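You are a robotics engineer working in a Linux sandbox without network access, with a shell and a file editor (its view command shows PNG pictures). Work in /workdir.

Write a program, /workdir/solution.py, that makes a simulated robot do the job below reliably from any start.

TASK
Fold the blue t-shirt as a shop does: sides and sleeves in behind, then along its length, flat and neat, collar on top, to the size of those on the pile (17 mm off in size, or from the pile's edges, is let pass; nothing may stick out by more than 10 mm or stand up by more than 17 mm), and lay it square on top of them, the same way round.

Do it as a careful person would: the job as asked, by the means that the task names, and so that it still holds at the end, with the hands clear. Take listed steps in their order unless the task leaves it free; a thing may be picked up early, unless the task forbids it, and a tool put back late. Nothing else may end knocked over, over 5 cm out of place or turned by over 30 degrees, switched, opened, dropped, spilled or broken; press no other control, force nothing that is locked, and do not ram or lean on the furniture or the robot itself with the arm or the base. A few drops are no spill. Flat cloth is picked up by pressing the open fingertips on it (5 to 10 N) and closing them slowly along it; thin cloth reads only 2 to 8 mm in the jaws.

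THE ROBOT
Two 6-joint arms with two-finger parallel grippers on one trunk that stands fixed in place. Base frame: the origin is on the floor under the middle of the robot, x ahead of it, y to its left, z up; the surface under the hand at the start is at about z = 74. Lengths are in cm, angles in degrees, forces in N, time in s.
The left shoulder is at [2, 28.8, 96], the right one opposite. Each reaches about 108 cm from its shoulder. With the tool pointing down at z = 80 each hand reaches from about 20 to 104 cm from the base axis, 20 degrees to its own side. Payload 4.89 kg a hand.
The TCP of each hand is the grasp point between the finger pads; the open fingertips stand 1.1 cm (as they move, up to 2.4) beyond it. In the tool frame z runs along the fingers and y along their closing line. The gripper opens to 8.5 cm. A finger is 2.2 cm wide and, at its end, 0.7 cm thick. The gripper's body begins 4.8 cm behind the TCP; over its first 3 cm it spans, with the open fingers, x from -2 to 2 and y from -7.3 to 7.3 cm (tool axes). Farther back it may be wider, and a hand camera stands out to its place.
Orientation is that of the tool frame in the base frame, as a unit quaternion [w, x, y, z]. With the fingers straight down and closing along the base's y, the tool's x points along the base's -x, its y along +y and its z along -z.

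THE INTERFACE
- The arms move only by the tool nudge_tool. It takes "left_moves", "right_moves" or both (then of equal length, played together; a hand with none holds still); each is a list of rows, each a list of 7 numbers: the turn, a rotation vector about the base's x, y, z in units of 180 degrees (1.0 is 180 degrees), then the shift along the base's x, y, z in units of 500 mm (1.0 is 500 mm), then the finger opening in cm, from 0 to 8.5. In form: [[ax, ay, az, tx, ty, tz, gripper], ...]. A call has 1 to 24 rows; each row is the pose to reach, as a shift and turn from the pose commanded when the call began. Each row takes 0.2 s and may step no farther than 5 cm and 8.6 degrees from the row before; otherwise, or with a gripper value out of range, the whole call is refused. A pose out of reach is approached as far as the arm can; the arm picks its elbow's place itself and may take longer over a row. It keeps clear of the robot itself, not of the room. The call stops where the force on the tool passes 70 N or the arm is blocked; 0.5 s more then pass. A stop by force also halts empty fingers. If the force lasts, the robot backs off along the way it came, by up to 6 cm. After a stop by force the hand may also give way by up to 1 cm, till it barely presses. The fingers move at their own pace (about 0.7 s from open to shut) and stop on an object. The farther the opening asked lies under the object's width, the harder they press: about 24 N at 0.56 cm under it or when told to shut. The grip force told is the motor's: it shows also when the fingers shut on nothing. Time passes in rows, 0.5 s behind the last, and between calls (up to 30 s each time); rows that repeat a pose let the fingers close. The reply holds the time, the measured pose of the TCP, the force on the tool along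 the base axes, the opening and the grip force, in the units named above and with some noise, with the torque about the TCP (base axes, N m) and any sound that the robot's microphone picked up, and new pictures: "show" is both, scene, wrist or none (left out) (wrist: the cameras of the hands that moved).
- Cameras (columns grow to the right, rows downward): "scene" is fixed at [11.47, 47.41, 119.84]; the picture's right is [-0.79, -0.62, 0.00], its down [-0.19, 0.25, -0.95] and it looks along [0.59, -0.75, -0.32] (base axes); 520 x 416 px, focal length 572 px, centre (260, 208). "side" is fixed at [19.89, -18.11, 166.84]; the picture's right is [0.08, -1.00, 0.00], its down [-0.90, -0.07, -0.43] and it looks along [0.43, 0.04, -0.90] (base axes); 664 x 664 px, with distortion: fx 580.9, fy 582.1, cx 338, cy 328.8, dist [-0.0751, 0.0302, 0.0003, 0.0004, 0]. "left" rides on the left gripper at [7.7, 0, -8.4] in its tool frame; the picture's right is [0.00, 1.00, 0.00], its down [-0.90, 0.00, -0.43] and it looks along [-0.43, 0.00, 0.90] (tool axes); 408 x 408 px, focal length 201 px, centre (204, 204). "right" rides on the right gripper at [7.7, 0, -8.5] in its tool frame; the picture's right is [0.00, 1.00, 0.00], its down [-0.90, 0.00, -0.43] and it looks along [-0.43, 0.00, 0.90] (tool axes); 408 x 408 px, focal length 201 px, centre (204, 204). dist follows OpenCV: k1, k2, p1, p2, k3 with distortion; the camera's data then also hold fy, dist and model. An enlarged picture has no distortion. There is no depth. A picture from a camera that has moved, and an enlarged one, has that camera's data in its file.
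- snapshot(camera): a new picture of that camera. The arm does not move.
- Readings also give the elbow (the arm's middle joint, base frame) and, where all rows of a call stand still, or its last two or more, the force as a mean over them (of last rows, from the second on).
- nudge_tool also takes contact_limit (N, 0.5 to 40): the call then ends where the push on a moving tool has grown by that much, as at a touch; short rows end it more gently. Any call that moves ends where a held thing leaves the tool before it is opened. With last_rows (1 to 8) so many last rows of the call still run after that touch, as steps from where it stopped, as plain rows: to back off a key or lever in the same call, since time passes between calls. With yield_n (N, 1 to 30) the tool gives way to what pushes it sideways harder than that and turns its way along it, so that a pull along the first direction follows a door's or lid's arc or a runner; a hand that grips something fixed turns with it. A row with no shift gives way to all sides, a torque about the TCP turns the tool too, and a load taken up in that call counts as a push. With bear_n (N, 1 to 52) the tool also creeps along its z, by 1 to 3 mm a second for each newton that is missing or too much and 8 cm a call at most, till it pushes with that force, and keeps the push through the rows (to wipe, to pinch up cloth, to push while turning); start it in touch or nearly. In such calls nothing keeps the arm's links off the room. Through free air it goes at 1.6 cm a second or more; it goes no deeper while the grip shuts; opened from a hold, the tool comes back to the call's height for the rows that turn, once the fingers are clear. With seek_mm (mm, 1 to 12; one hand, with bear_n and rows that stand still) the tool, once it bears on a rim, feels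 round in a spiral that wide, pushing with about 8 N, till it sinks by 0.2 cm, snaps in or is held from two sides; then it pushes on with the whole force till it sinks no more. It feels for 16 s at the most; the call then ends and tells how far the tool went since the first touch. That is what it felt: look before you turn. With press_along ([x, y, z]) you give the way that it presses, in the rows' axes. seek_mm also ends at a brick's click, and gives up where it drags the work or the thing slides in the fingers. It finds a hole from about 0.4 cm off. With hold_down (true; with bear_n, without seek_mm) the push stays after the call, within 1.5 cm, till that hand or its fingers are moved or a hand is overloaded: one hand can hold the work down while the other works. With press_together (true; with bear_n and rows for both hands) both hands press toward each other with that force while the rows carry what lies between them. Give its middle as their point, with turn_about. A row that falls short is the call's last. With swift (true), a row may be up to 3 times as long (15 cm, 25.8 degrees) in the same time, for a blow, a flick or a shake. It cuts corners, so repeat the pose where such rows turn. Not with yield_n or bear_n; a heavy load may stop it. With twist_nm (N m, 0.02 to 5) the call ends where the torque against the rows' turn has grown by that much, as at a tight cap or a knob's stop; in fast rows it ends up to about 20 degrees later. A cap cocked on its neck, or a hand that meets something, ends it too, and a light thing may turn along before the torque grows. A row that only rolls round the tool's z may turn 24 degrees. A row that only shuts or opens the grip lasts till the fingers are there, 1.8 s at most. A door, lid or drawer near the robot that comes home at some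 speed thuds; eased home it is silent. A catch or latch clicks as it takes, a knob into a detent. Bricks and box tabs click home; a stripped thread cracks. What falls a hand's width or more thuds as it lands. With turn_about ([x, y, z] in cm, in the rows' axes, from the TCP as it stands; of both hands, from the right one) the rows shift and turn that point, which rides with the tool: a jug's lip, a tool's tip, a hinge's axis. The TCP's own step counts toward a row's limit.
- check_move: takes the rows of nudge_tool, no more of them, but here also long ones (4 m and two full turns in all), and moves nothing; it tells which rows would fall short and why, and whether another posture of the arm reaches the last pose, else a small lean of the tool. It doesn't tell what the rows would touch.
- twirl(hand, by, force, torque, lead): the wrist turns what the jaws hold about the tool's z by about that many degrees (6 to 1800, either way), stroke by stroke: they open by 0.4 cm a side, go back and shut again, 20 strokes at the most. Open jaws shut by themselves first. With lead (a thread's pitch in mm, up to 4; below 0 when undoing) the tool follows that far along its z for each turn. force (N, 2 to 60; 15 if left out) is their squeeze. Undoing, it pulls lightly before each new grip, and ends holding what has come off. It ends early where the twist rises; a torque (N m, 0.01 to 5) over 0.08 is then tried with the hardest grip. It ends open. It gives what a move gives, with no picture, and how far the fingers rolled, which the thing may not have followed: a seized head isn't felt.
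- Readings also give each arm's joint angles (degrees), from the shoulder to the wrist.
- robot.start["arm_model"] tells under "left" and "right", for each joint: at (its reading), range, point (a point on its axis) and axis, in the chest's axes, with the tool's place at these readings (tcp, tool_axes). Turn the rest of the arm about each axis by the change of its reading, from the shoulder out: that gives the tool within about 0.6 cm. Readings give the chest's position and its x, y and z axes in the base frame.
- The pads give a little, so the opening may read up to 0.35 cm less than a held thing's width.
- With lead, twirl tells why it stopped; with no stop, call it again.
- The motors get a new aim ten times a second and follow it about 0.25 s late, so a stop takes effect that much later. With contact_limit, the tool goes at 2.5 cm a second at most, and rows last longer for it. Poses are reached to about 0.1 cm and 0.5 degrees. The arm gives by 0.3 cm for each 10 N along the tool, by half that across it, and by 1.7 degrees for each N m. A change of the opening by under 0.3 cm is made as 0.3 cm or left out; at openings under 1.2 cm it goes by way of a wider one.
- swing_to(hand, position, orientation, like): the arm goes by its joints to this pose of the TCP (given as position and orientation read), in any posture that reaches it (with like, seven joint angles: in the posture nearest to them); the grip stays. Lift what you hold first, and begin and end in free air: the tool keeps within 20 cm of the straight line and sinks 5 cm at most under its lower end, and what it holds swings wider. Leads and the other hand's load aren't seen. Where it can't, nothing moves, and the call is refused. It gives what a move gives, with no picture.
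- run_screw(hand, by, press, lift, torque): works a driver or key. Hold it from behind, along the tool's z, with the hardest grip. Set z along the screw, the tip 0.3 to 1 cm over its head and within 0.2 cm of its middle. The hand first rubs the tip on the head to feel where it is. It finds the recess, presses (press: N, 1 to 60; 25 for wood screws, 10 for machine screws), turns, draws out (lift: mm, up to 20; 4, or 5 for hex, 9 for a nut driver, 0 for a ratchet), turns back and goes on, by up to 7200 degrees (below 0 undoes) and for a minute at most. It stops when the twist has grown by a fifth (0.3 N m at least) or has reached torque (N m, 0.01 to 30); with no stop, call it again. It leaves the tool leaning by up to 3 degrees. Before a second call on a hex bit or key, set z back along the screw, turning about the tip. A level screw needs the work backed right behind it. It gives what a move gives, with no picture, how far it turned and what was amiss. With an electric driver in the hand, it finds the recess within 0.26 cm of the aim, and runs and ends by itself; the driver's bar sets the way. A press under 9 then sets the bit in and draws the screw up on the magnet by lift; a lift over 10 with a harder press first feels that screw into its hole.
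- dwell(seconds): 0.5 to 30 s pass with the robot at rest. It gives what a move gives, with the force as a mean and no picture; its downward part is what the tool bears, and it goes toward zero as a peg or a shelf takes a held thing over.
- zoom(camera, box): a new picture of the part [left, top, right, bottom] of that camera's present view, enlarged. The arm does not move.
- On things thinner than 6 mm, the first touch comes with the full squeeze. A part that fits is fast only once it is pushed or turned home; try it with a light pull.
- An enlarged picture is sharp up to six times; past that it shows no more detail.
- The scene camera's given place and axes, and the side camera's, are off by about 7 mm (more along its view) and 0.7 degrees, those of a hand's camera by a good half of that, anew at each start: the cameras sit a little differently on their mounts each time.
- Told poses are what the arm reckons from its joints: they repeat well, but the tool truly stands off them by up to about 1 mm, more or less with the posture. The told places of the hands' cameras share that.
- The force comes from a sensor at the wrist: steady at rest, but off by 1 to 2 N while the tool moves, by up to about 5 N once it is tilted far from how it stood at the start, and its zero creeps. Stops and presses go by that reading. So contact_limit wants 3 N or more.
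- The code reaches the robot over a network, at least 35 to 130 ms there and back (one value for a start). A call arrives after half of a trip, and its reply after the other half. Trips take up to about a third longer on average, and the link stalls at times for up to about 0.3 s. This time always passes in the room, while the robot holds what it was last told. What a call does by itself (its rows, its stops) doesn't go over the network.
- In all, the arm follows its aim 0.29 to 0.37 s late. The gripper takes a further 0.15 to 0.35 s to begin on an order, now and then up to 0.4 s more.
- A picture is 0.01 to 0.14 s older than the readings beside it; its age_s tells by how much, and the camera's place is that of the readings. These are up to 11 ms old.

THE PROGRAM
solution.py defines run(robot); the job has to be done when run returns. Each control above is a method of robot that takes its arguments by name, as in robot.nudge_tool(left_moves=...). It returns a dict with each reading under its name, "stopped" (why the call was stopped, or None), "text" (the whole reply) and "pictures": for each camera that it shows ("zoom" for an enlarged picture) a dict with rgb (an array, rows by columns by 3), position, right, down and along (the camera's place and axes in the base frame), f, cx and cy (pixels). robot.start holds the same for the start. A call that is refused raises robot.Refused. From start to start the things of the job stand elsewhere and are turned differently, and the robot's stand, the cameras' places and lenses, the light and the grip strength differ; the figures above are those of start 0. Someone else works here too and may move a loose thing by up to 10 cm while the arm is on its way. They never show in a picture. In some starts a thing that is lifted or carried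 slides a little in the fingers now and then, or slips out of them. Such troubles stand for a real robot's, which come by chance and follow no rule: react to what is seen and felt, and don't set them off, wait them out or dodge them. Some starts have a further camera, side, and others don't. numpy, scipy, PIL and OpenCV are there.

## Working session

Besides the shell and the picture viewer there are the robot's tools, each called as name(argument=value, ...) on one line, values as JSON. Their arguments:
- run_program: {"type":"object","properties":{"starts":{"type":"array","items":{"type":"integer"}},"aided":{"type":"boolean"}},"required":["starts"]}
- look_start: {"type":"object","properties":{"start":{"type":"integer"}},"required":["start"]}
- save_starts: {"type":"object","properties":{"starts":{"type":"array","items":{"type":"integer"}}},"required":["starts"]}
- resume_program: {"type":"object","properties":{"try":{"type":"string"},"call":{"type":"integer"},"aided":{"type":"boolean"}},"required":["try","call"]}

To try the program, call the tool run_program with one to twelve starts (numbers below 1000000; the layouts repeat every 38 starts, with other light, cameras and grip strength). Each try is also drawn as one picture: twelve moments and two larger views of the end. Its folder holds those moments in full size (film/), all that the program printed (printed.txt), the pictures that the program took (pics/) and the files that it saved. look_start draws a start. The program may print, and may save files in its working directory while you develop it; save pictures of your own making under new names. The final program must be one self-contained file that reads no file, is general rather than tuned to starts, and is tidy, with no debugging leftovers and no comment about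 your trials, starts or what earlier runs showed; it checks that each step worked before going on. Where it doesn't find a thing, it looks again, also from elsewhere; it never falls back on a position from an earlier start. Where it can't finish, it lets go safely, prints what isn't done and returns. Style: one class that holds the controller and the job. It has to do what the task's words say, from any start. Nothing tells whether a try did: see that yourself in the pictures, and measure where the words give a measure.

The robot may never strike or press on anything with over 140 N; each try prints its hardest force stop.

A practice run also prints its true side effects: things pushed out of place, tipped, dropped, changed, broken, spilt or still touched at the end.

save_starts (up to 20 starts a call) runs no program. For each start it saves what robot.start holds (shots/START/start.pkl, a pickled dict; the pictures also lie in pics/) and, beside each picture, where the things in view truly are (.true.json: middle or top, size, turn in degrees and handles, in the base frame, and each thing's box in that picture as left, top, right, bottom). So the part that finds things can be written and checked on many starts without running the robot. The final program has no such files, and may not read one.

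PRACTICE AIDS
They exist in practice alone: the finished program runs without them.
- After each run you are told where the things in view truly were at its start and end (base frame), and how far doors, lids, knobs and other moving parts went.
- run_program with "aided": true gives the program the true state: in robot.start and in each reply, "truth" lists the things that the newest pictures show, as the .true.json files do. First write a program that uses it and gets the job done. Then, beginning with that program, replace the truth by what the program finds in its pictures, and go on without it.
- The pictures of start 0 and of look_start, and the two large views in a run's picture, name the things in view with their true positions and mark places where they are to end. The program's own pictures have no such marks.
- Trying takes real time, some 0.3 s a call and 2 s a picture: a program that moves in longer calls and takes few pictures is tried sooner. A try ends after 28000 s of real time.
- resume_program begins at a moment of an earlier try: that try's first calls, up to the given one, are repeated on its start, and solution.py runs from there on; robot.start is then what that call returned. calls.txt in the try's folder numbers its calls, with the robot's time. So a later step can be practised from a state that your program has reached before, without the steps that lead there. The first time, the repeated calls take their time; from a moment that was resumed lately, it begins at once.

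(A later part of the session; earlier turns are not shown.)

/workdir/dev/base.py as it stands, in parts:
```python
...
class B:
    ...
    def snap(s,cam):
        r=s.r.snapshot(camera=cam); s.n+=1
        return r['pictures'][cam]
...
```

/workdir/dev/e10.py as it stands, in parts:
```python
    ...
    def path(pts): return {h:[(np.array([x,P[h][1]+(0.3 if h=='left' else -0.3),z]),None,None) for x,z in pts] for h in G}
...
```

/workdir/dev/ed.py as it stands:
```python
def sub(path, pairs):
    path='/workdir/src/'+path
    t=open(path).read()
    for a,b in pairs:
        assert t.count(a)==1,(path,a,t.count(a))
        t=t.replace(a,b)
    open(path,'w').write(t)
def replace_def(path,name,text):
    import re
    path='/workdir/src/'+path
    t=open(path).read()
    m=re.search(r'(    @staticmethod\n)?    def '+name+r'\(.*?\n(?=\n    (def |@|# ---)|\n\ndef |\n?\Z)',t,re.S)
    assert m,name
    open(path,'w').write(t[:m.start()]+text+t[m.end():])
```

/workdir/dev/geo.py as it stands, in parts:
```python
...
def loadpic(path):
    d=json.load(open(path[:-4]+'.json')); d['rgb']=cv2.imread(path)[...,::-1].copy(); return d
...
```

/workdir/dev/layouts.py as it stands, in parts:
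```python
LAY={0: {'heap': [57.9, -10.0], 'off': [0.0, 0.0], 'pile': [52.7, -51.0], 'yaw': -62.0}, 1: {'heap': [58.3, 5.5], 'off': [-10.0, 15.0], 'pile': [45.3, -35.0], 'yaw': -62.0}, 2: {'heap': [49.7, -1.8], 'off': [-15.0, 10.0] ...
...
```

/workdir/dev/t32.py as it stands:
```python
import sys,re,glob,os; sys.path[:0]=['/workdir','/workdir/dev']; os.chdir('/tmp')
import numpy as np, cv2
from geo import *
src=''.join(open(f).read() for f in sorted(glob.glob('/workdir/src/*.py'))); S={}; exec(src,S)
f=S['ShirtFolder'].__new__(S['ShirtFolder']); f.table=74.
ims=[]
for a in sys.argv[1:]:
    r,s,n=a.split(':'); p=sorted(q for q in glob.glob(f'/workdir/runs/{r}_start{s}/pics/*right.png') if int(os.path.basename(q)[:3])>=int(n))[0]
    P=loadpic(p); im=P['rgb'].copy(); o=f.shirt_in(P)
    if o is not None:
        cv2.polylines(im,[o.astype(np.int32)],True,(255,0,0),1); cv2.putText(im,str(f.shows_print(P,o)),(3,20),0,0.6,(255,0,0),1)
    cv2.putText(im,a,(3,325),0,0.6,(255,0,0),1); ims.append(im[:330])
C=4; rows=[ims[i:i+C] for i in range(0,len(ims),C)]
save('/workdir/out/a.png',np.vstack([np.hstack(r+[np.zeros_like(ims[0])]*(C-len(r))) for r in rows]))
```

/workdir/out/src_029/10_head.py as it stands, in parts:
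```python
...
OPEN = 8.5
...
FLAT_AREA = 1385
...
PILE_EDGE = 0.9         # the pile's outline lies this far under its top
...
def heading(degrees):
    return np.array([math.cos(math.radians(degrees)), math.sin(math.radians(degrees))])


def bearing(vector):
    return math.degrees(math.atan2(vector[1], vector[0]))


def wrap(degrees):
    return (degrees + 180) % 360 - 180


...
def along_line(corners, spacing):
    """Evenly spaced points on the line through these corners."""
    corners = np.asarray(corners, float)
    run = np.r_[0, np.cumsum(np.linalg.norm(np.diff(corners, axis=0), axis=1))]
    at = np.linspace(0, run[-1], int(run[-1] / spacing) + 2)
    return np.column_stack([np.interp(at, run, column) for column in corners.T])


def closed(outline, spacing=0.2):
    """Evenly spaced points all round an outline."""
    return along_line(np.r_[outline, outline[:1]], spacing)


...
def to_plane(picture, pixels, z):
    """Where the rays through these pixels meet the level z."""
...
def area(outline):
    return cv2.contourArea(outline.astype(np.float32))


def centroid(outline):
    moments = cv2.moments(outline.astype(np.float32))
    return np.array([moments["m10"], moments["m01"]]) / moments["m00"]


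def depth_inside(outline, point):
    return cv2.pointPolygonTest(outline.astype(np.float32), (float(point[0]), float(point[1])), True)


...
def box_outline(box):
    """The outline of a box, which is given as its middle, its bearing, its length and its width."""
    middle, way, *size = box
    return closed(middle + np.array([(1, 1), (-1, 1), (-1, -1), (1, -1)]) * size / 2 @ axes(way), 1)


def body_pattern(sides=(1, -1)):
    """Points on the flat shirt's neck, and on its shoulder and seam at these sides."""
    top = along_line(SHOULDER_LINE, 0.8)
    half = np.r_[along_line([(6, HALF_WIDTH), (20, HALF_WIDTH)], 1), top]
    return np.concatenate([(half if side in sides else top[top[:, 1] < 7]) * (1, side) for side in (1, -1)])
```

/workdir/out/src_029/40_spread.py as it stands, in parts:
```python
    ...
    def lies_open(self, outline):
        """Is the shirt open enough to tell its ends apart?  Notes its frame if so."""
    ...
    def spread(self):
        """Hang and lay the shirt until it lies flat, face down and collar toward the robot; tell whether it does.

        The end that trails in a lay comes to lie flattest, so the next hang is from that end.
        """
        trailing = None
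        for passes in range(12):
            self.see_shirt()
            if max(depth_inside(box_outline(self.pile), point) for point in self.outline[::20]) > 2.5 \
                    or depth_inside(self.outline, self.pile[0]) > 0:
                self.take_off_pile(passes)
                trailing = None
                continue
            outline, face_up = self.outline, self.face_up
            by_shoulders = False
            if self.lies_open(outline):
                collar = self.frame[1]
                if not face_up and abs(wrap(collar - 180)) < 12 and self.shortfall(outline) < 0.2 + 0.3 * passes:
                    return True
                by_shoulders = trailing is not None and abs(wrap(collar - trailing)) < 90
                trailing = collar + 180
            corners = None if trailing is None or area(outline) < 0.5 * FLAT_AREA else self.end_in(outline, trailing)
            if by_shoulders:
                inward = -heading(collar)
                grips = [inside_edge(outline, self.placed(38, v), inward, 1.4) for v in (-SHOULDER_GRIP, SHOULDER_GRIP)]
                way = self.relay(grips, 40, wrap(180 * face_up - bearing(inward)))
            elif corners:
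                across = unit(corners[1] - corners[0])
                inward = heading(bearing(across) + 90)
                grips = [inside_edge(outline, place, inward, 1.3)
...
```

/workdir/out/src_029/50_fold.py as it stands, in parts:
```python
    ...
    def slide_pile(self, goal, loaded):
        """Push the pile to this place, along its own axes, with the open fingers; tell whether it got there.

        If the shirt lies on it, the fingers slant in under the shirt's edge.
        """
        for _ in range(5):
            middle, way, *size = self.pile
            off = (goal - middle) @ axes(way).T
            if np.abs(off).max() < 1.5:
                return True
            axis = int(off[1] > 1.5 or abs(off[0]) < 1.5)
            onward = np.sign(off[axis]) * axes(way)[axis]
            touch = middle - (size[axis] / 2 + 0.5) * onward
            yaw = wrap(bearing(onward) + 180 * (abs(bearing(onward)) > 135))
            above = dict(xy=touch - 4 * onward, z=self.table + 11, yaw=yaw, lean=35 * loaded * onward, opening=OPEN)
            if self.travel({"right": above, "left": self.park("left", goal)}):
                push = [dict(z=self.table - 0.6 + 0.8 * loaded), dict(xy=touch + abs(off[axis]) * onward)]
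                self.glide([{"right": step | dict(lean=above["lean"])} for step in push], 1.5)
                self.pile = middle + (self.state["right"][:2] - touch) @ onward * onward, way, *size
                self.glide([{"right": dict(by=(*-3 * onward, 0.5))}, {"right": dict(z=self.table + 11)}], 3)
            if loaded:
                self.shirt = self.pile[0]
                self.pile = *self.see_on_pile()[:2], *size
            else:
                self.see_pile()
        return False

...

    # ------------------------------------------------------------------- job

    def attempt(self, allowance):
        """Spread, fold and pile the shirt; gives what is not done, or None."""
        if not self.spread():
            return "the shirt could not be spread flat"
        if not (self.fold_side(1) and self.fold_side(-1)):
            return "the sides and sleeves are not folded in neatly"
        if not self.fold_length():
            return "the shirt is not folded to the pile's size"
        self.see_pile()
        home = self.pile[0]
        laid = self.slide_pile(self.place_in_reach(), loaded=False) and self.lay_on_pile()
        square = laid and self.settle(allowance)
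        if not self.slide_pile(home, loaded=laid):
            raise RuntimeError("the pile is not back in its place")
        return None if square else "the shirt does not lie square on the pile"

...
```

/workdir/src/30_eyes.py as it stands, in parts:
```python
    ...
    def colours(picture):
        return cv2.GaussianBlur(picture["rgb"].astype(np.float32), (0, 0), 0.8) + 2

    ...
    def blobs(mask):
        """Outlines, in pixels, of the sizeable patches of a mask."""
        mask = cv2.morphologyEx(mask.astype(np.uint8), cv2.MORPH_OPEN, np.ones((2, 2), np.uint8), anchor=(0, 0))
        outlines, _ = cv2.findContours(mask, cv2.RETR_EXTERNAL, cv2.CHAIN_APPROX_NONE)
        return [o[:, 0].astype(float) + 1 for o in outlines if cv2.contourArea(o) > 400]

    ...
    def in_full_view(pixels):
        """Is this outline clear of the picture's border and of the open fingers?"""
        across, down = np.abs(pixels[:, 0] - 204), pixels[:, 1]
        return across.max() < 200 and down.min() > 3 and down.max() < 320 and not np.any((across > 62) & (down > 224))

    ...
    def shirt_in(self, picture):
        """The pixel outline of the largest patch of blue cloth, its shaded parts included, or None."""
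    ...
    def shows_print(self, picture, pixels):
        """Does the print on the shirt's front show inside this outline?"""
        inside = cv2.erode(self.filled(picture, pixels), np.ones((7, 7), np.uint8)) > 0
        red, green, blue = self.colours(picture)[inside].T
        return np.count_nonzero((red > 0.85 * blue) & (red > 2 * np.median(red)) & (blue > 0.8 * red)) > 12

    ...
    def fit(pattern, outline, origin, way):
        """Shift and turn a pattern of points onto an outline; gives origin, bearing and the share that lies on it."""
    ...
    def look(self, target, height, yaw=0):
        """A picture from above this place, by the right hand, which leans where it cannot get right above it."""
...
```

View /workdir/out/a.png

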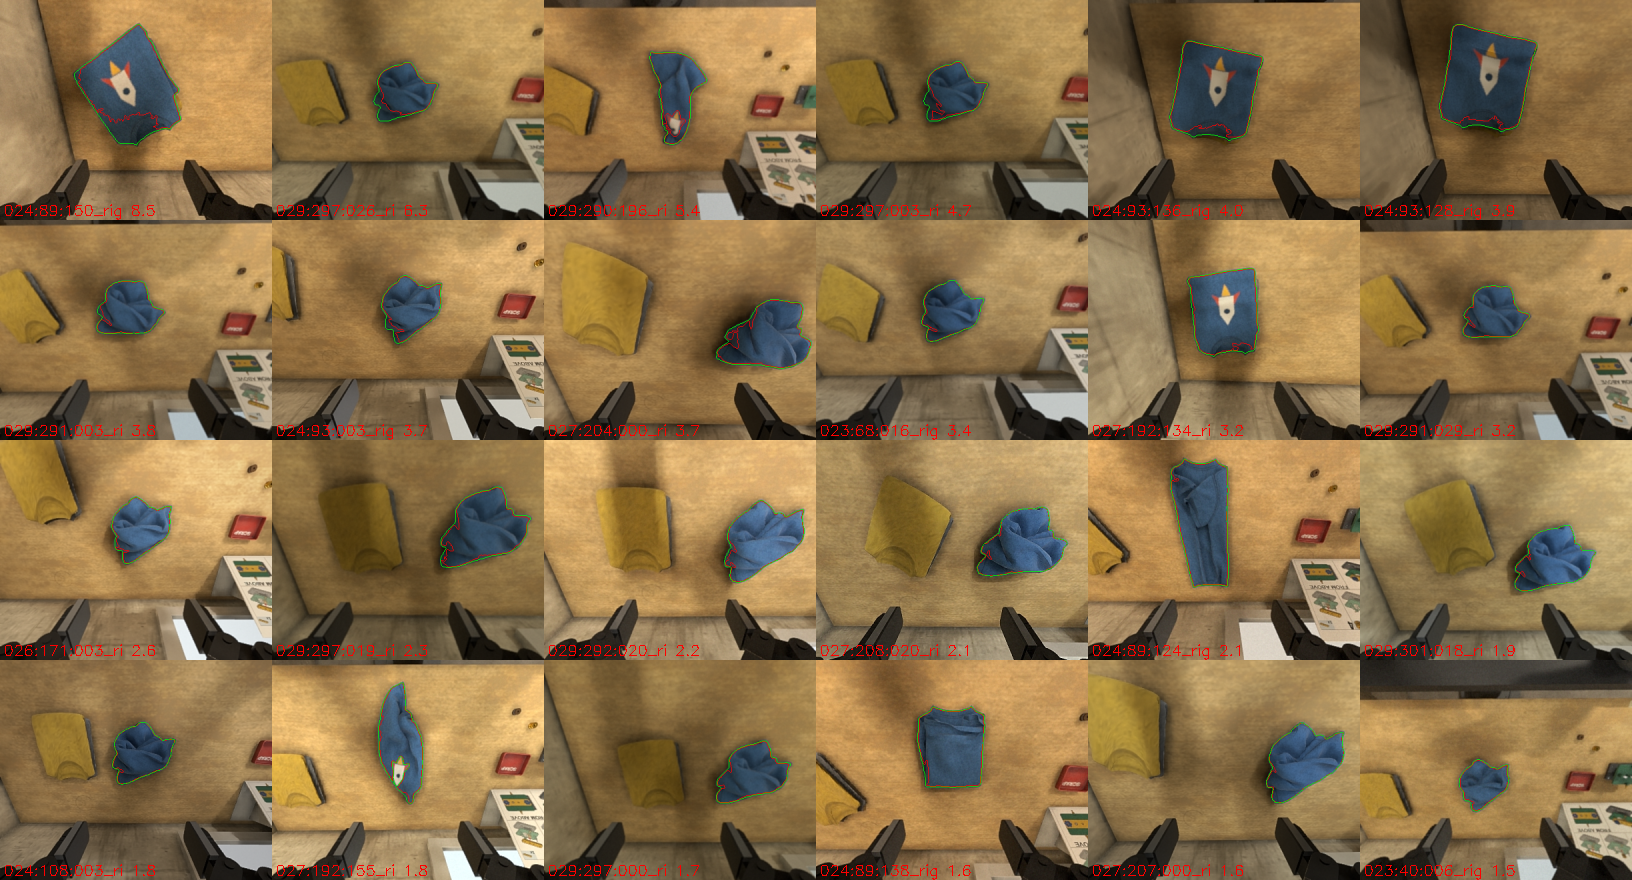

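```bash
cd /workdir && cat dev/seq2.py; H=36 C=6 python dev/seq2.py 029 270 290:185:400; grep -n "open\|relay \|stop\|!" runs/029_start290/log.txt | grep -v "^.*\[.*\] nudg" | tail -32 | cut -c1-170
```

```text
# seq2.py run px start:first:last ... : top views with the true corners marked
import sys,re,glob; sys.path[:0]=['/workdir','/workdir/dev']
import os; os.chdir('/tmp')
import numpy as np, cv2
from geo import *
src=''.join(open(f).read() for f in sorted(glob.glob('/workdir/src/*.py'))); S={}; exec(src,S)
f=S['ShirtFolder'].__new__(S['ShirtFolder']); f.table=74.
run,px=sys.argv[1],int(sys.argv[2]); H=float(os.environ.get('H',28)); ims=[]
for a in sys.argv[3:]:
    s,lo,hi=a.split(':'); d=f'/workdir/runs/{run}_start{s}'
    T=open(d+'/log.txt').read()
    snaps=re.findall(r"\[\d+\] snap[^\n]*\n(?:    T (\[\[.*?\]\]) (\[.*?\]) (\S+))?",T)
    pics=[p for p in sorted(glob.glob(d+'/pics/*.png')) if not os.path.basename(p).startswith('000')]
    for p,t in zip(pics,snaps):
        n=int(os.path.basename(p)[:3])
        if not int(lo)<=n<=int(hi) or 'side' in p or 'scene' in p or 'zoom' in p: continue
        P=loadpic(p); o=f.shirt_in(P)
        if o is None or not f.in_full_view(o): continue
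        o=S['to_plane'](P,o,74.5); c=(o.min(0)+o.max(0))/2; res=2*H/px
        im=ortho(P,c[0]-H,c[0]+H,c[1]-H,c[1]+H,74.5,res)[:px,:px].astype(np.float32)
        b=np.median(im[px//2-30:px//2+30,px//2-30:px//2+30,2]); im=np.clip(im*170/b,0,255).astype(np.uint8).copy()
        if t[0]:
            for k,q in enumerate(eval(t[0])+[eval(t[1])]): cv2.circle(im,(int((c[1]+H-q[1])/res),int((c[0]+H-q[0])/res)),3,(255,0,0) if k<2 else (0,255,0),-1)
        cv2.putText(im,f'{s}:{n} {t[2]}',(3,px-5),0,0.5,(255,0,0),1,cv2.LINE_AA); ims.append(im)
C=int(os.environ.get('C',4)); rows=[ims[i:i+C] for i in range(0,len(ims),C)]
save('/workdir/out/a.png',np.vstack([np.hstack(r+[np.zeros((px,px,3),np.uint8)]*(C-len(r))) for r in rows]))
39:    ! ["stopped in row 8 (right hand): the force on the tool changed by as much as was asked; the commanded pose now lies on the row's line, as far along as the tool g
44:  > relay 38.0 180.0 20.51 90.0
53:    ! ["stopped in row 7 (left hand): the force on the tool changed by as much as was asked; the commanded pose now lies on the row's line, as far along as the tool go
58:  > relay 42.0 70.22 22.48 0.0
62:  > open 2.47 [80.49, 9.99] -179.23 1235.03
72:  > relay 40.0 -0.77 27.0 0.0
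81:    ! ["stopped in row 6 (left hand): the force on the tool changed by as much as was asked; the commanded pose now lies on the row's line, as far along as the tool go
86:  > relay 40.0 160.7 28.43 90.0
95:    ! ["stopped in row 7 (right hand): the force on the tool changed by as much as was asked; the commanded pose now lies on the row's line, as far along as the tool g
100:  > relay 42.0 78.0 24.04 0.0
109:    ! ["stopped in row 6 (right hand): the force on the tool changed by as much as was asked; the commanded pose now lies on the row's line, as far along as the tool 
114:  > relay 42.0 154.02 23.63 90.0
127:  > relay 40.0 90.45 27.05 0.0
136:    ! ["stopped in row 5 (left hand): the force on the tool changed by as much as was asked; the commanded pose now lies on the row's line, as far along as the tool g
141:  > relay 42.0 2.88 27.44 0.0
145:  > open 1.34 [80.14, 10.46] -178.77 1291.18
220:  > relay 38.0 180.0 28.81 90.0
233:  > relay 38.0 180.0 27.94 90.0
246:  > relay 38.0 180.0 29.14 90.0
259:  > relay 38.0 180.0 28.75 90.0
272:  > relay 38.0 180.0 29.09 90.0
285:  > relay 38.0 180.0 28.86 90.0
294:    ! ["stopped in row 5 (left hand): the force on the tool changed by as much as was asked; the commanded pose now lies on the row's line, as far along as the tool g
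299:  > relay 42.0 56.71 22.72 0.0
312:  > relay 42.0 -128.43 23.57 90.0
321:    ! ["stopped in row 5 (left hand): the force on the tool changed by as much as was asked; the commanded pose now lies on the row's line, as far along as the tool g
326:  > relay 40.0 -160.17 27.0 90.0
336:    ! ["stopped in row 5 (left hand): the force on the tool changed by as much as was asked; the commanded pose now lies on the row's line, as far along as the tool g
341:  > relay 40.0 113.66 28.61 90.0
350:    ! ["stopped in row 8 (right hand): the force on the tool changed by as much as was asked; the commanded pose now lies on the row's line, as far along as the tool 
355:  > relay 42.0 133.58 22.52 90.0
```

View /workdir/out/a.png

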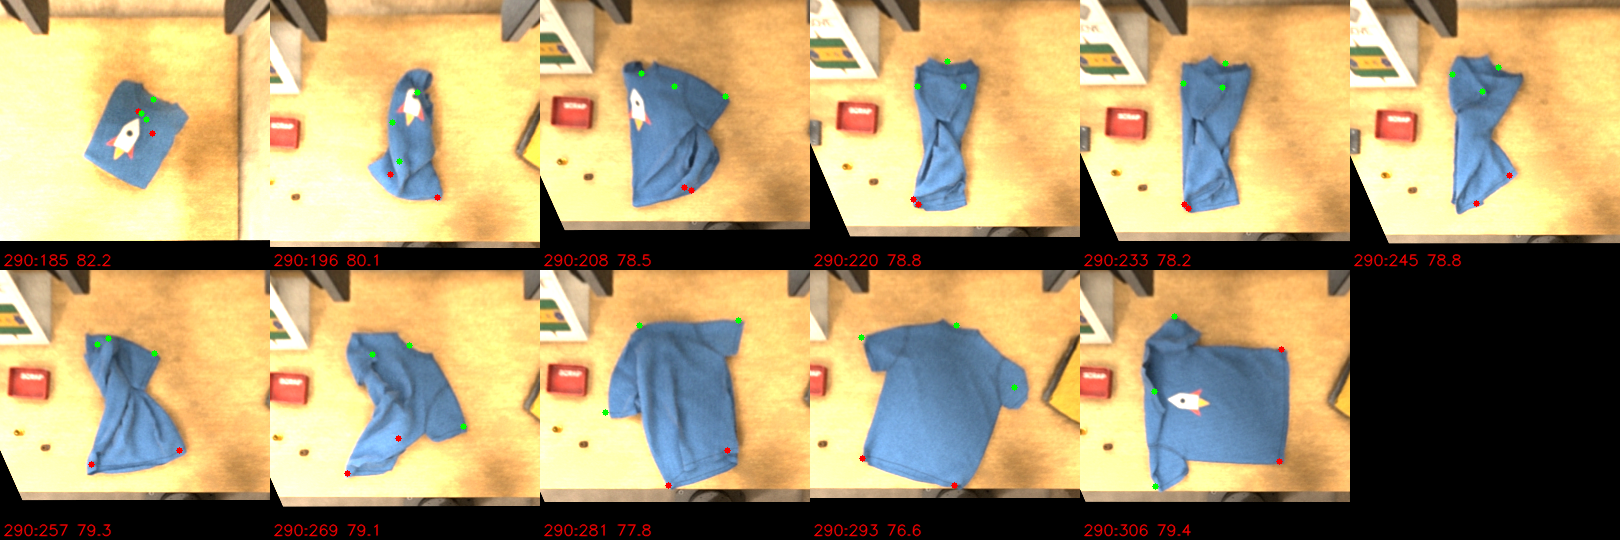

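```bash
cd /workdir && ls runs/029_start290/pics | grep png | tail -8; tail -50 runs/029_start290/log.txt | cut -c1-150 | grep -v "nudg"; python dev/t32.py 029:290:293 029:290:306 029:290:317 029:290:320 
```

```text
233_right.png
245_right.png
257_right.png
269_right.png
281_right.png
293_right.png
306_right.png
317_right.png
  > relay 42.0 -128.43 23.57 90.0
[248] snap look<find t=0
    T [[34.1, 4.1, 74.2], [41.2, 28.7, 75.6], [73.6, 28.8, 74.6], [60.2, -12.0, 74.1]] [76.8, 3.4, 74.2] 76.6 0.94 [[40.8, 29.0, 74.7], [34.5, 2.0, 74
    ! ["stopped in row 5 (left hand): the force on the tool changed by as much as was asked; the commanded pose now lies on the row's line, as far alo
  > relay 40.0 -160.17 27.0 90.0
[260] snap look<find t=0
    T [[41.2, -6.4, 74.2], [71.0, -7.1, 74.9], [80.0, 21.6, 74.9], [34.5, 26.5, 75.2]] [60.0, 26.8, 76.5] 79.4 0.88 [[33.6, 26.2, 74.3], [41.2, -6.4, 
    ! ["stopped in row 5 (left hand): the force on the tool changed by as much as was asked; the commanded pose now lies on the row's line, as far alo
  > relay 40.0 113.66 28.61 90.0
[271] snap look<find t=0
    T [[56.8, 15.5, 75.2], [78.1, 24.1, 74.3], [66.4, -4.2, 74.2], [35.0, 13.6, 75.9]] [44.7, -0.7, 74.8] 77.9 0.68 [[32.8, 16.4, 75.0], [45.3, -1.8, 
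    ! ["stopped in row 8 (right hand): the force on the tool changed by as much as was asked; the commanded pose now lies on the row's line, as far al
  > relay 42.0 133.58 22.52 90.0
  > ATTEMPT 2.0 the shirt could not be spread flat 729.1Traceback (most recent call last):
  File "/workdir/dev/t32.py", line 8, in <module>
    r,s,n=a.split(':'); p=sorted(q for q in glob.glob(f'/workdir/runs/{r}_start{s}/pics/*right.png') if int(os.path.basename(q)[:3])>=int(n))[0]
                          ~~~~~~~~~~~~~~~~~~~~~~~~~~~~~~~~~~~~~~~~~~~~~~~~~~~~~~~~~~~~~~~~~~~~~~~~~~~~~~~~~~~~~~~~~~~~~~~~~~~~~~~~~~~~~~~~~~~^^^
IndexError: list index out of range
```

View /workdir/out/a.png

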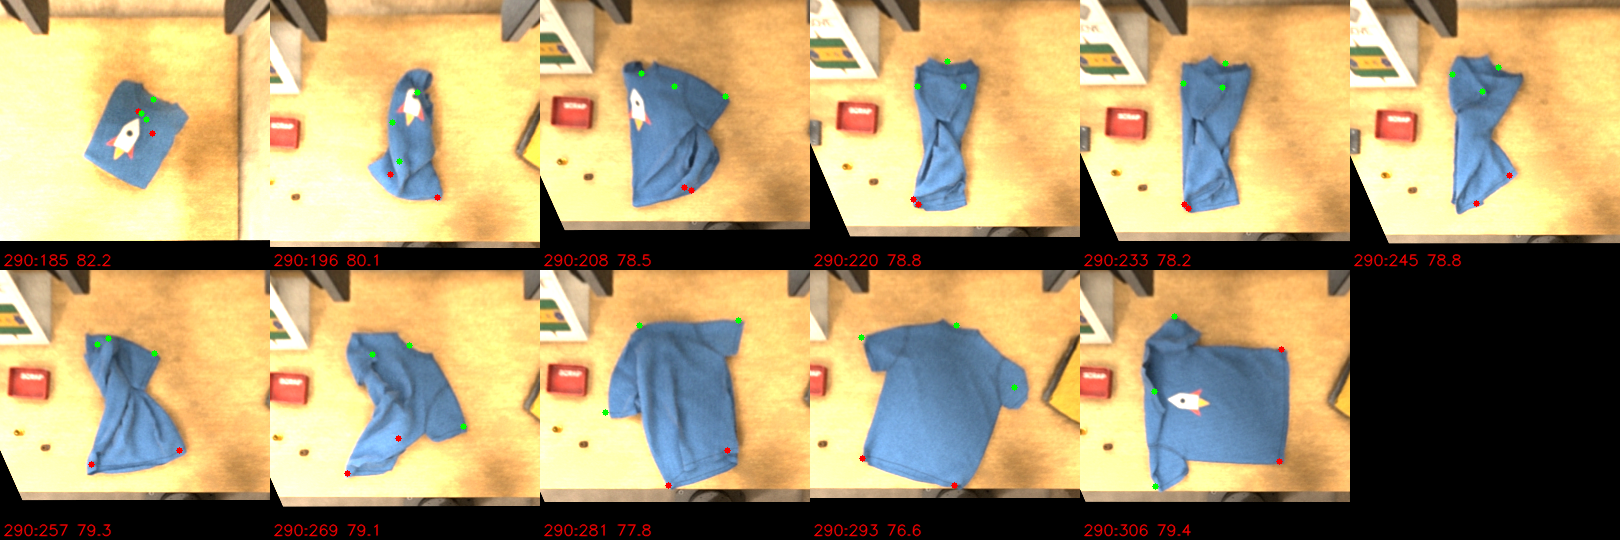

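```bash
cd /workdir && cat > dev/t36.py <<'EOF'
import sys,re,glob,pickle; sys.path[:0]=['/workdir','/workdir/dev']
import os; os.chdir('/tmp')
import numpy as np, cv2
from geo import *
from multiprocessing import Pool
src=''.join(open(f).read() for f in sorted(glob.glob('/workdir/src/*.py'))); S={}; exec(src,S); globals().update({k:v for k,v in S.items() if k not in('__builtins__','to_plane')})
f=S['ShirtFolder'].__new__(S['ShirtFolder']); f.table=74.
def one(d):
    T=open(d+'/log.txt').read(); R=[]
    snaps=re.findall(r"\[\d+\] snap[^\n]*\n(?:    T (\[\[.*?\]\]) (\[.*?\]) (\S+) (\S+))?",T)
    pics=[p for p in sorted(glob.glob(d+'/pics/*.png')) if not os.path.basename(p).startswith('000')]
    for p,t in zip(pics,snaps):
        if not t[0] or 'right' not in p: continue
        P=loadpic(p); px=f.shirt_in(P)
        if px is None or not f.in_full_view(px): continue
        o=closed(S['to_plane'](P,px,74.5))
        if area(o)<0.8*FLAT_AREA: continue
        c=np.array(eval(t[0]))[:,:2]; neck=np.array(eval(t[1]))[:2]; true=bearing(neck-c[:2].mean(0))
        pattern = np.r_[body_pattern(), along_line([(0.7, -14), (0.7, 14)], 1.5)]
        fits=[f.fit(pattern, o, centroid(o) - 23 * heading(way), way) for way in range(0, 360, 30)]
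        b=max(fits,key=lambda x:x[2]); alt=max([x[2] for x in fits if abs(wrap(x[1]-b[1]))>45])
        R.append((p,abs(wrap(b[1]-true)),b[2],alt,area(o),o,true,b[1],b[0]))
    return R
with Pool(4) as pool: R=sum(pool.map(one,sorted(glob.glob('/workdir/runs/02[3-9]_*'))),[])
pickle.dump(R,open('/tmp/fits.pkl','wb'))
print(len(R)); R.sort(key=lambda r:r[2])
for r in R[:45]: print(r[0][14:-10],np.round(r[1:5],2))
print('wrong',[(r[0][14:-10],np.round(r[1:5],2).tolist()) for r in R[45:] if r[1]>20])
EOF
python dev/t36.py
```

```text
322
029_start301/pics/070 [1.59380e+02 5.60000e-01 5.30000e-01 1.22077e+03]
027_start208/pics/043 [7.50000e-01 5.80000e-01 5.60000e-01 1.12045e+03]
029_start290/pics/072 [1.62520e+02 6.00000e-01 5.30000e-01 1.18868e+03]
028_start243/pics/214 [8.33000e+00 6.30000e-01 5.80000e-01 1.23474e+03]
023_start64/pics/073 [2.43000e+00 6.40000e-01 6.10000e-01 1.18163e+03]
029_start290/pics/306 [5.39000e+00 6.40000e-01 6.30000e-01 1.27036e+03]
029_start291/pics/176 [3.20900e+01 6.50000e-01 6.50000e-01 1.17972e+03]
023_start64/pics/087 [4.2300e+00 6.6000e-01 5.9000e-01 1.2062e+03]
027_start196/pics/060 [7.94000e+00 6.60000e-01 5.80000e-01 1.19801e+03]
029_start287/pics/073 [1.96000e+00 6.70000e-01 6.00000e-01 1.26485e+03]
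023_start64/pics/059 [2.27000e+00 6.70000e-01 6.20000e-01 1.12728e+03]
028_start232/pics/059 [1.00500e+01 7.00000e-01 6.30000e-01 1.23012e+03]
025_start132/pics/054 [7.8200e+00 7.0000e-01 5.3000e-01 1.1954e+03]
026_start171/pics/192 [8.14000e+00 7.10000e-01 5.60000e-01 1.29548e+03]
026_start161/pics/156 [8.03000e+00 7.10000e-01 6.10000e-01 1.20093e+03]
026_start179/pics/059 [7.84000e+00 7.10000e-01 6.30000e-01 1.26249e+03]
025_start114/pics/407 [5.83000e+00 7.10000e-01 6.60000e-01 1.19311e+03]
029_start290/pics/281 [1.61870e+02 7.10000e-01 6.80000e-01 1.13245e+03]
026_start152/pics/200 [2.29000e+00 7.20000e-01 6.10000e-01 1.17223e+03]
024_start108/pics/046 [1.46800e+01 7.30000e-01 6.90000e-01 1.22692e+03]
026_start171/pics/058 [3.45000e+00 7.30000e-01 6.30000e-01 1.21752e+03]
028_start238/pics/058 [3.5400e+00 7.4000e-01 6.6000e-01 1.2218e+03]
027_start208/pics/175 [8.07000e+00 7.40000e-01 6.50000e-01 1.25526e+03]
023_start54/pics/079 [6.29000e+00 7.50000e-01 7.10000e-01 1.12184e+03]
023_start40/pics/046 [4.53000e+00 7.50000e-01 5.60000e-01 1.21778e+03]
027_start208/pics/161 [8.67000e+00 7.50000e-01 5.90000e-01 1.31607e+03]
023_start40/pics/061 [5.42000e+00 7.50000e-01 5.70000e-01 1.22106e+03]
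023_start40/pics/076 [5.14000e+00 7.60000e-01 5.80000e-01 1.23305e+03]
028_start249/pics/077 [1.90000e-01 7.60000e-01 6.00000e-01 1.27806e+03]
024_start79/pics/047 [4.70000e+00 7.60000e-01 5.80000e-01 1.19946e+03]
024_start89/pics/046 [4.58000e+00 7.60000e-01 6.50000e-01 1.25059e+03]
023_start40/pics/090 [4.96000e+00 7.60000e-01 6.00000e-01 1.23938e+03]
026_start170/pics/236 [9.48000e+00 7.60000e-01 7.10000e-01 1.30886e+03]
026_start189/pics/059 [5.37000e+00 7.60000e-01 6.40000e-01 1.30635e+03]
027_start205/pics/166 [2.66000e+00 7.60000e-01 6.10000e-01 1.31106e+03]
023_start53/pics/045 [3.80000e+00 7.70000e-01 5.70000e-01 1.22787e+03]
023_start53/pics/060 [4.51000e+00 7.70000e-01 6.20000e-01 1.25523e+03]
026_start155/pics/192 [8.39000e+00 7.70000e-01 7.00000e-01 1.31187e+03]
029_start291/pics/060 [4.77000e+00 7.70000e-01 6.60000e-01 1.25713e+03]
026_start152/pics/187 [5.45000e+00 7.70000e-01 7.10000e-01 1.24397e+03]
026_start155/pics/204 [3.41000e+00 7.80000e-01 6.60000e-01 1.35661e+03]
023_start54/pics/048 [1.4000e+00 7.8000e-01 7.3000e-01 1.1802e+03]
027_start211/pics/074 [6.80000e-01 7.80000e-01 6.20000e-01 1.30384e+03]
029_start300/pics/072 [1.02000e+00 7.80000e-01 6.30000e-01 1.37902e+03]
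027_start205/pics/203 [1.01000e+00 7.90000e-01 6.20000e-01 1.29338e+03]
wrong [('025_start123/pics/453', [168.23, 0.8, 0.66, 1114.46]), ('025_start123/pics/461', [168.08, 0.81, 0.64, 1110.77])]
```

```bash
cd /workdir && cat > /tmp/m.py <<'EOF'
import glob,re,numpy as np
for d in sorted(glob.glob('runs/02[3-9]_*')):
    T=open(d+'/log.txt').read()
    pre=T.split('pinch')[0]
    ts=[np.array(eval(x))[:,:2] for x in re.findall(r"    T (\[\[.*?\]\]) ",pre)]
    mv=max(np.abs(t-ts[0]).max() for t in ts) if ts else -1
    Y=[eval(x) for x in re.findall(r"    Y (\[.*\])",T)]
    pile=re.findall(r"> pile (\[.*?\]) (\S+)",T)
    sl=re.findall(r"> slide \S+ (\[.*?\]) (\[.*?\])",T)
    yy=[y[0][0][:2] for y in Y if y]
    dy=np.linalg.norm(np.array(yy[-1])-eval(sl[-1][0])) if yy and sl else -1
    if mv>0.5 or dy>1 or (pile and np.abs(eval(pile[0][0])).max()>1): print(d,round(mv,1),round(dy,1),pile)
print('ok')
EOF
python /tmp/m.py; ls runs/029_start290; head -c 1500 runs/029_start290/printed.txt; head -20 runs/029_start290/calls.txt | cut -c1-200
```

```text
runs/027_start213 0.0 1.1 [('[-0.24, -0.08]', '0.0')]
runs/027_start218 0.0 1.3 [('[-0.29, 0.16]', '0.0')]
runs/029_start287 0.0 1.6 [('[-0.31, 0.21]', '0.97')]
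ok
calls.txt
film
film.png
log.txt
pics
printed.txt
solution.py
Not done: given up.
1 1.2 s nudge_tool
2 3.7 s nudge_tool
3 3.7 s snapshot
4 5.5 s nudge_tool
5 5.6 s snapshot
6 9.5 s nudge_tool
7 9.6 s snapshot
8 12.7 s nudge_tool
9 16.7 s nudge_tool
10 20.6 s nudge_tool
11 24.2 s nudge_tool
12 24.2 s snapshot
13 27.6 s nudge_tool
14 27.7 s snapshot
15 29.6 s nudge_tool
16 29.7 s snapshot
17 33.1 s nudge_tool
18 33.2 s snapshot
19 36.5 s nudge_tool
20 36.6 s snapshot
```

```bash
cd /workdir && for d in runs/02[6-9]_*; do n=$(grep -c "slide_pile" $d/log.txt); [ $n -gt 0 ] && echo $d $(grep -m1 "> layout" $d/log.txt) $n $(grep "> slide" $d/log.txt | head -2 | tr '\n' ' '); done; grep -n "slide\|    Y\|laid" runs/029_start287/log.txt | cut -c1-220 | tail -24; head -c 600 dev/layouts.py
```

```text
136:  > slide True [49.27, -50.55] [47.76, -50.93] -17.77
150:  > laid -0.18 u 0.3 -0.33 v -0.64 0.76 3.22 True [-0.01, -1.51, -1.01, 0.09]
151:    Y [([48.0, -51.3, 77.1], -109.0), ([48.6, -51.8, 75.0], -110.0)]
159:  > laid -0.55 u 0.72 -0.04 v -0.62 0.63 2.44 True [0.56, -1.15, -0.92, 0.1]
160:    Y [([48.0, -51.3, 77.1], -109.0), ([48.6, -51.8, 75.0], -110.0)]
167:  > laid 0.26 u 1.44 -0.42 v -1.34 1.56 4.68 True [1.15, -1.78, -1.53, 0.9]
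168:    Y [([61.9, -55.2, 77.1], -106.0), ([59.5, -55.2, 75.0], -111.0)]
175:  > laid -0.05 u -0.47 1.14 v -1.16 1.07 -2.61 True [-0.81, 0.07, -1.65, 0.94]
176:    Y [([59.1, -70.7, 77.1], -108.0), ([57.3, -68.5, 75.0], -112.0)]
177:  > slide True [57.75, -71.53] [59.1, -70.54] -15.71
LAY={0: {'heap': [57.9, -10.0], 'off': [0.0, 0.0], 'pile': [52.7, -51.0], 'yaw': -62.0}, 1: {'heap': [58.3, 5.5], 'off': [-10.0, 15.0], 'pile': [45.3, -35.0], 'yaw': -62.0}, 2: {'heap': [49.7, -1.8], 'off': [-15.0, 10.0], 'pile': [54.2, -45.6], 'yaw': -88.0}, 3: {'heap': [51.6, -2.3], 'off': [-10.0, 15.0], 'pile': [60.1, -28.1], 'yaw': -75.0}, 4: {'heap': [62.0, -0.9], 'off': [0.0, 10.0], 'pile': [68.4, -33.5], 'yaw': -67.0}, 5: {'heap': [65.4, 5.4], 'off': [0.0, 15.0], 'pile': [56.5, -28.9], 'yaw': -57.0}, 6: {'heap': [48.7, -19.6], 'off': [-15.0, -5.0], 'pile': [39.2, -47.7], 'yaw': -94.0}, 
```

```bash
cd /workdir && python - <<'EOF'
import sys,glob,re,numpy as np
exec(open('dev/layouts.py').read().split('\ndef ')[0])
for k,v in LAY.items(): print(k,v['pile'],v['yaw'],v['off'],end=' | ')
print()
for d in sorted(glob.glob('runs/02[3-9]_*')):
    T=open(d+'/log.txt').read()
    sl=re.findall(r"> slide \S+ (\[.*?\]) (\[.*?\])",T); L=LAY[int(d.split('start')[1])%38]
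    if any(np.linalg.norm(np.array(eval(a))-L['pile'])>3 for a,b in sl): print(d,int(d.split('start')[1])%38,sl)
EOF
H=16 N=4 C=4 python dev/fin.py 029 380 287
```

```text
0 [52.7, -51.0] -62.0 [0.0, 0.0] | 1 [45.3, -35.0] -62.0 [-10.0, 15.0] | 2 [54.2, -45.6] -88.0 [-15.0, 10.0] | 3 [60.1, -28.1] -75.0 [-10.0, 15.0] | 4 [68.4, -33.5] -67.0 [0.0, 10.0] | 5 [56.5, -28.9] -57.0 [0.0, 15.0] | 6 [39.2, -47.7] -94.0 [-15.0, -5.0] | 7 [59.3, -25.7] -93.0 [-5.0, 15.0] | 8 [44.8, -30.7] -116.0 [-10.0, 15.0] | 9 [74.0, -38.9] -73.0 [15.0, 5.0] | 10 [68.7, -34.6] -77.0 [5.0, 5.0] | 11 [48.8, -45.7] -75.0 [-10.0, 5.0] | 12 [52.2, -37.1] -56.0 [-10.0, 10.0] | 13 [67.6, -42.6] -59.0 [0.0, 10.0] | 14 [51.8, -51.2] -111.0 [0.0, 0.0] | 15 [37.2, -33.1] -69.0 [-15.0, 15.0] | 16 [53.5, -40.9] -118.0 [-15.0, 10.0] | 17 [45.5, -46.1] -104.0 [-10.0, 10.0] | 18 [69.1, -28.7] -119.0 [10.0, 10.0] | 19 [44.9, -25.0] -81.0 [-5.0, 15.0] | 20 [47.4, -38.4] -101.0 [-10.0, 10.0] | 21 [58.1, -71.7] -114.0 [5.0, -25.0] | 22 [50.8, -35.8] -115.0 [-5.0, 15.0] | 23 [78.0, -35.7] -112.0 [15.0, 15.0] | 24 [61.6, -30.9] -119.0 [0.0, 15.0] | 25 [47.2, -33.3] -69.0 [-10.0, 15.0] | 26 [68.4, -38.9] -91.0 [5.0, 5.0] | 27 [67.7, -53.5] -58.0 [10.0, 0.0] | 28 [77.0, -39.2] -111.0 [10.0, 10.0] | 29 [45.6, -44.4] -75.0 [-5.0, 5.0] | 30 [55.1, -45.8] -121.0 [-10.0, 5.0] | 31 [64.8, -38.3] -83.0 [0.0, 10.0] | 32 [46.4, -48.9] -89.0 [-15.0, -5.0] | 33 [52.5, -30.7] -72.0 [-10.0, 10.0] | 34 [62.0, -27.6] -75.0 [0.0, 15.0] | 35 [56.3, -36.0] -74.0 [0.0, 10.0] | 36 [52.8, -42.7] -68.0 [0.0, 10.0] | 37 [69.5, -39.7] -74.0 [15.0, 15.0] | 
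runs/027_start213 23 [('[73.19, -30.94]', '[71.63, -31.33]'), ('[77.71, -35.89]', '[76.75, -35.68]')]
runs/027_start218 28 [('[69.93, -34.31]', '[68.65, -34.37]'), ('[76.64, -39.1]', '[75.89, -38.19]')]
runs/029_start287 21 [('[49.27, -50.55]', '[47.76, -50.93]'), ('[57.75, -71.53]', '[59.1, -70.54]')]
```

View /workdir/out/a.png

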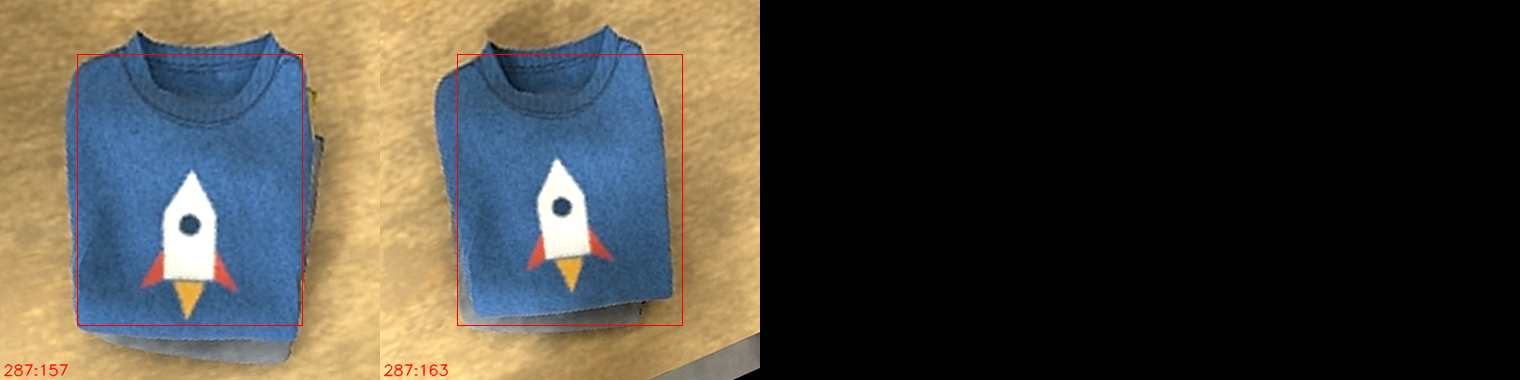

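```bash
cd /workdir && cat > /tmp/e.py <<'EOF'
import sys; sys.path.insert(0,'/workdir/dev')
from ed import *
replace_def('30_eyes.py','pile_in','''    def yellow_in(self, picture):
        """The pixel outlines of the patches that are of a much deeper yellow than the wood."""
        red, green, blue = np.moveaxis(self.colours(picture), -1, 0)
        yellow = cv2.medianBlur(np.log(green / blue) - 1.5 * np.log(red / green), 3)
        warm = (red > 1.3 * blue) & (red > 30) & (red > 0.9 * green)
        if np.count_nonzero(warm) < 2000:
            return []
        wood = np.percentile(yellow[warm], 35)
        deep = warm & (yellow > wood + 0.22)
        return self.blobs(deep) and self.blobs(warm & (yellow > 0.58 * wood + 0.42 * np.median(yellow[deep])))

    def pile_in(self, picture):
        """The pixel outline of the pile's top shirt, or None."""
        for pixels in self.yellow_in(picture):
            outline = to_plane(picture, pixels, self.table + 3)
            size = cv2.minAreaRect(outline.astype(np.float32))[1]
            if 12 < min(size) and max(size) < 32 and area(outline) > 0.8 * np.prod(size):
                return pixels
        return None
''')
EOF
python /tmp/e.py; cat > dev/t37.py <<'EOF'
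import sys,re,glob,os,collections,pickle; sys.path[:0]=['/workdir','/workdir/dev']; os.chdir('/tmp')
import numpy as np, cv2
from geo import *
from multiprocessing import Pool
def load(d):
    S={}; exec(''.join(open(f).read() for f in sorted(glob.glob(d+'/*.py'))),S); f=S['ShirtFolder'].__new__(S['ShirtFolder']); f.table=74.; return S,f
(A,f),(B,g)=load('/workdir/src'),load('/workdir/out/src_029')
def one(p):
    P=loadpic(p); a,b=f.pile_in(P),g.pile_in(P)
    if (a is None)!=(b is None): print('DIFF',p)
    s=f.shirt_in(P)
    if s is None or not f.in_full_view(s) or not f.shows_print(P,s): return None
    o=A['to_plane'](P,s,79)
    if not 300<A['area'](o)<480 or max(cv2.minAreaRect(o.astype(np.float32))[1])>27 or a is not None: return None
    Y=f.yellow_in(P)
    return p,[(round(-min(A['depth_inside'](o,q) for q in A['to_plane'](P,y,77.3)),1),int(A['area'](y))) for y in Y]
ps=sorted(glob.glob('/workdir/runs/02[3-9]_*/pics/*right.png'))
with Pool(4) as pool: R=[r for r in pool.map(one,ps,50) if r]
print(len(R)); 
for p,y in R:
    if y: print(p[14:],y)
EOF
python dev/t37.py
```

```text
222
026_start152/pics/152_right.png [(3.1, 1311)]
026_start170/pics/179_right.png [(2.9, 637)]
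026_start170/pics/185_right.png [(3.0, 653)]
026_start170/pics/192_right.png [(2.8, 631)]
026_start170/pics/198_right.png [(4.4, 1188)]
```

```bash
cd /workdir && cat > /tmp/e.py <<'EOF'
import sys; sys.path.insert(0,'/workdir/dev')
from ed import *
sub('50_fold.py',[
('''lean=35 * loaded * onward, opening=OPEN)''','''lean=25 * loaded * onward, opening=OPEN)'''),
('''dict(z=self.table - 0.6 + 0.8 * loaded)''','''dict(z=self.table - 0.55)'''),
('''    # ------------------------------------------------------------------- job
''','''    def pile_shows(self):
        """Does the pile show beside the place where it is thought to lie under the shirt?"""
        picture, box = self.look(self.pile[0], 33), box_outline(self.pile)
        return any(depth_inside(box, point) < -2 for pixels in self.yellow_in(picture)
                   for point in to_plane(picture, pixels, self.pile_top - PILE_EDGE))

    # ------------------------------------------------------------------- job
'''),
('''        return None if square else "the''','''        return None if square and not self.pile_shows() else "the'''),
])
sub('40_spread.py',[
('''        trailing = None
        for passes in range(12):''','''        trailing, by_shoulders = None, False
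        for passes in range(12):'''),
('''            by_shoulders = False
            if self.lies_open(outline):''','''            hem_trails, by_shoulders = by_shoulders and trailing is not None, False
            if self.lies_open(outline):'''),
('''                by_shoulders = trailing is not None and abs(wrap(collar - trailing)) < 90
                trailing = collar + 180
''','''                if not hem_trails or abs(wrap(collar - trailing)) > 135:
                    by_shoulders = trailing is not None and abs(wrap(collar - trailing)) < 90
                    trailing = collar + 180
'''),
])
EOF
python /tmp/e.py; sed -n '/def spread/,$p' src/40_spread.py; ./mk.sh x7; python dev/mock.py 21 23 2 | tail; awk 'length>120{print FILENAME":"FNR": "length}' src/*.py
```

```text
    def spread(self):
        """Hang and lay the shirt until it lies flat, face down and collar toward the robot; tell whether it does.

        The end that trails in a lay comes to lie flattest, so the next hang is from that end.
        """
        trailing, by_shoulders = None, False
        for passes in range(12):
            self.see_shirt()
            if max(depth_inside(box_outline(self.pile), point) for point in self.outline[::20]) > 2.5 \
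                    or depth_inside(self.outline, self.pile[0]) > 0:
                self.take_off_pile(passes)
                trailing = None
                continue
            outline, face_up = self.outline, self.face_up
            hem_trails, by_shoulders = by_shoulders and trailing is not None, False
            if self.lies_open(outline):
                collar = self.frame[1]
                if not face_up and abs(wrap(collar - 180)) < 12 and self.shortfall(outline) < 0.2 + 0.3 * passes:
                    return True
                if not hem_trails or abs(wrap(collar - trailing)) > 135:
                    by_shoulders = trailing is not None and abs(wrap(collar - trailing)) < 90
                    trailing = collar + 180
            corners = None if trailing is None or area(outline) < 0.5 * FLAT_AREA else self.end_in(outline, trailing)
            if by_shoulders:
                inward = -heading(collar)
                grips = [inside_edge(outline, self.placed(38, v), inward, 1.4) for v in (-SHOULDER_GRIP, SHOULDER_GRIP)]
                way = self.relay(grips, 40, wrap(180 * face_up - bearing(inward)))
            elif corners:
                across = unit(corners[1] - corners[0])
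                inward = heading(bearing(across) + 90)
                grips = [inside_edge(outline, place, inward, 1.3)
                         for place in (corners[0] + 1.6 * across, corners[1] - 1.6 * across)]
                way = self.relay(grips, 42, wrap(180 * (not face_up) - bearing(inward)))
            else:
                hull = cv2.convexHull(outline.astype(np.float32))[:, 0]
                gaps = distance.cdist(hull, hull)
                tips = hull[list(np.unravel_index(np.argmax(gaps * (gaps < 32)), gaps.shape))]
                way = self.relay([self.inset(outline, tip, 2.2) for tip in tips], 38, 180)
            trailing = None if way is None else way + 180
        return False

The shirt lies folded on the pile.
21 time 230 left 7
The shirt lies folded on the pile.
23 time 362 left 0
The shirt lies folded on the pile.
2 time 328 left 0
src/20_control.py:160: 122
src/20_control.py:255: 123
src/50_fold.py:115: 121
src/50_fold.py:120: 122
```

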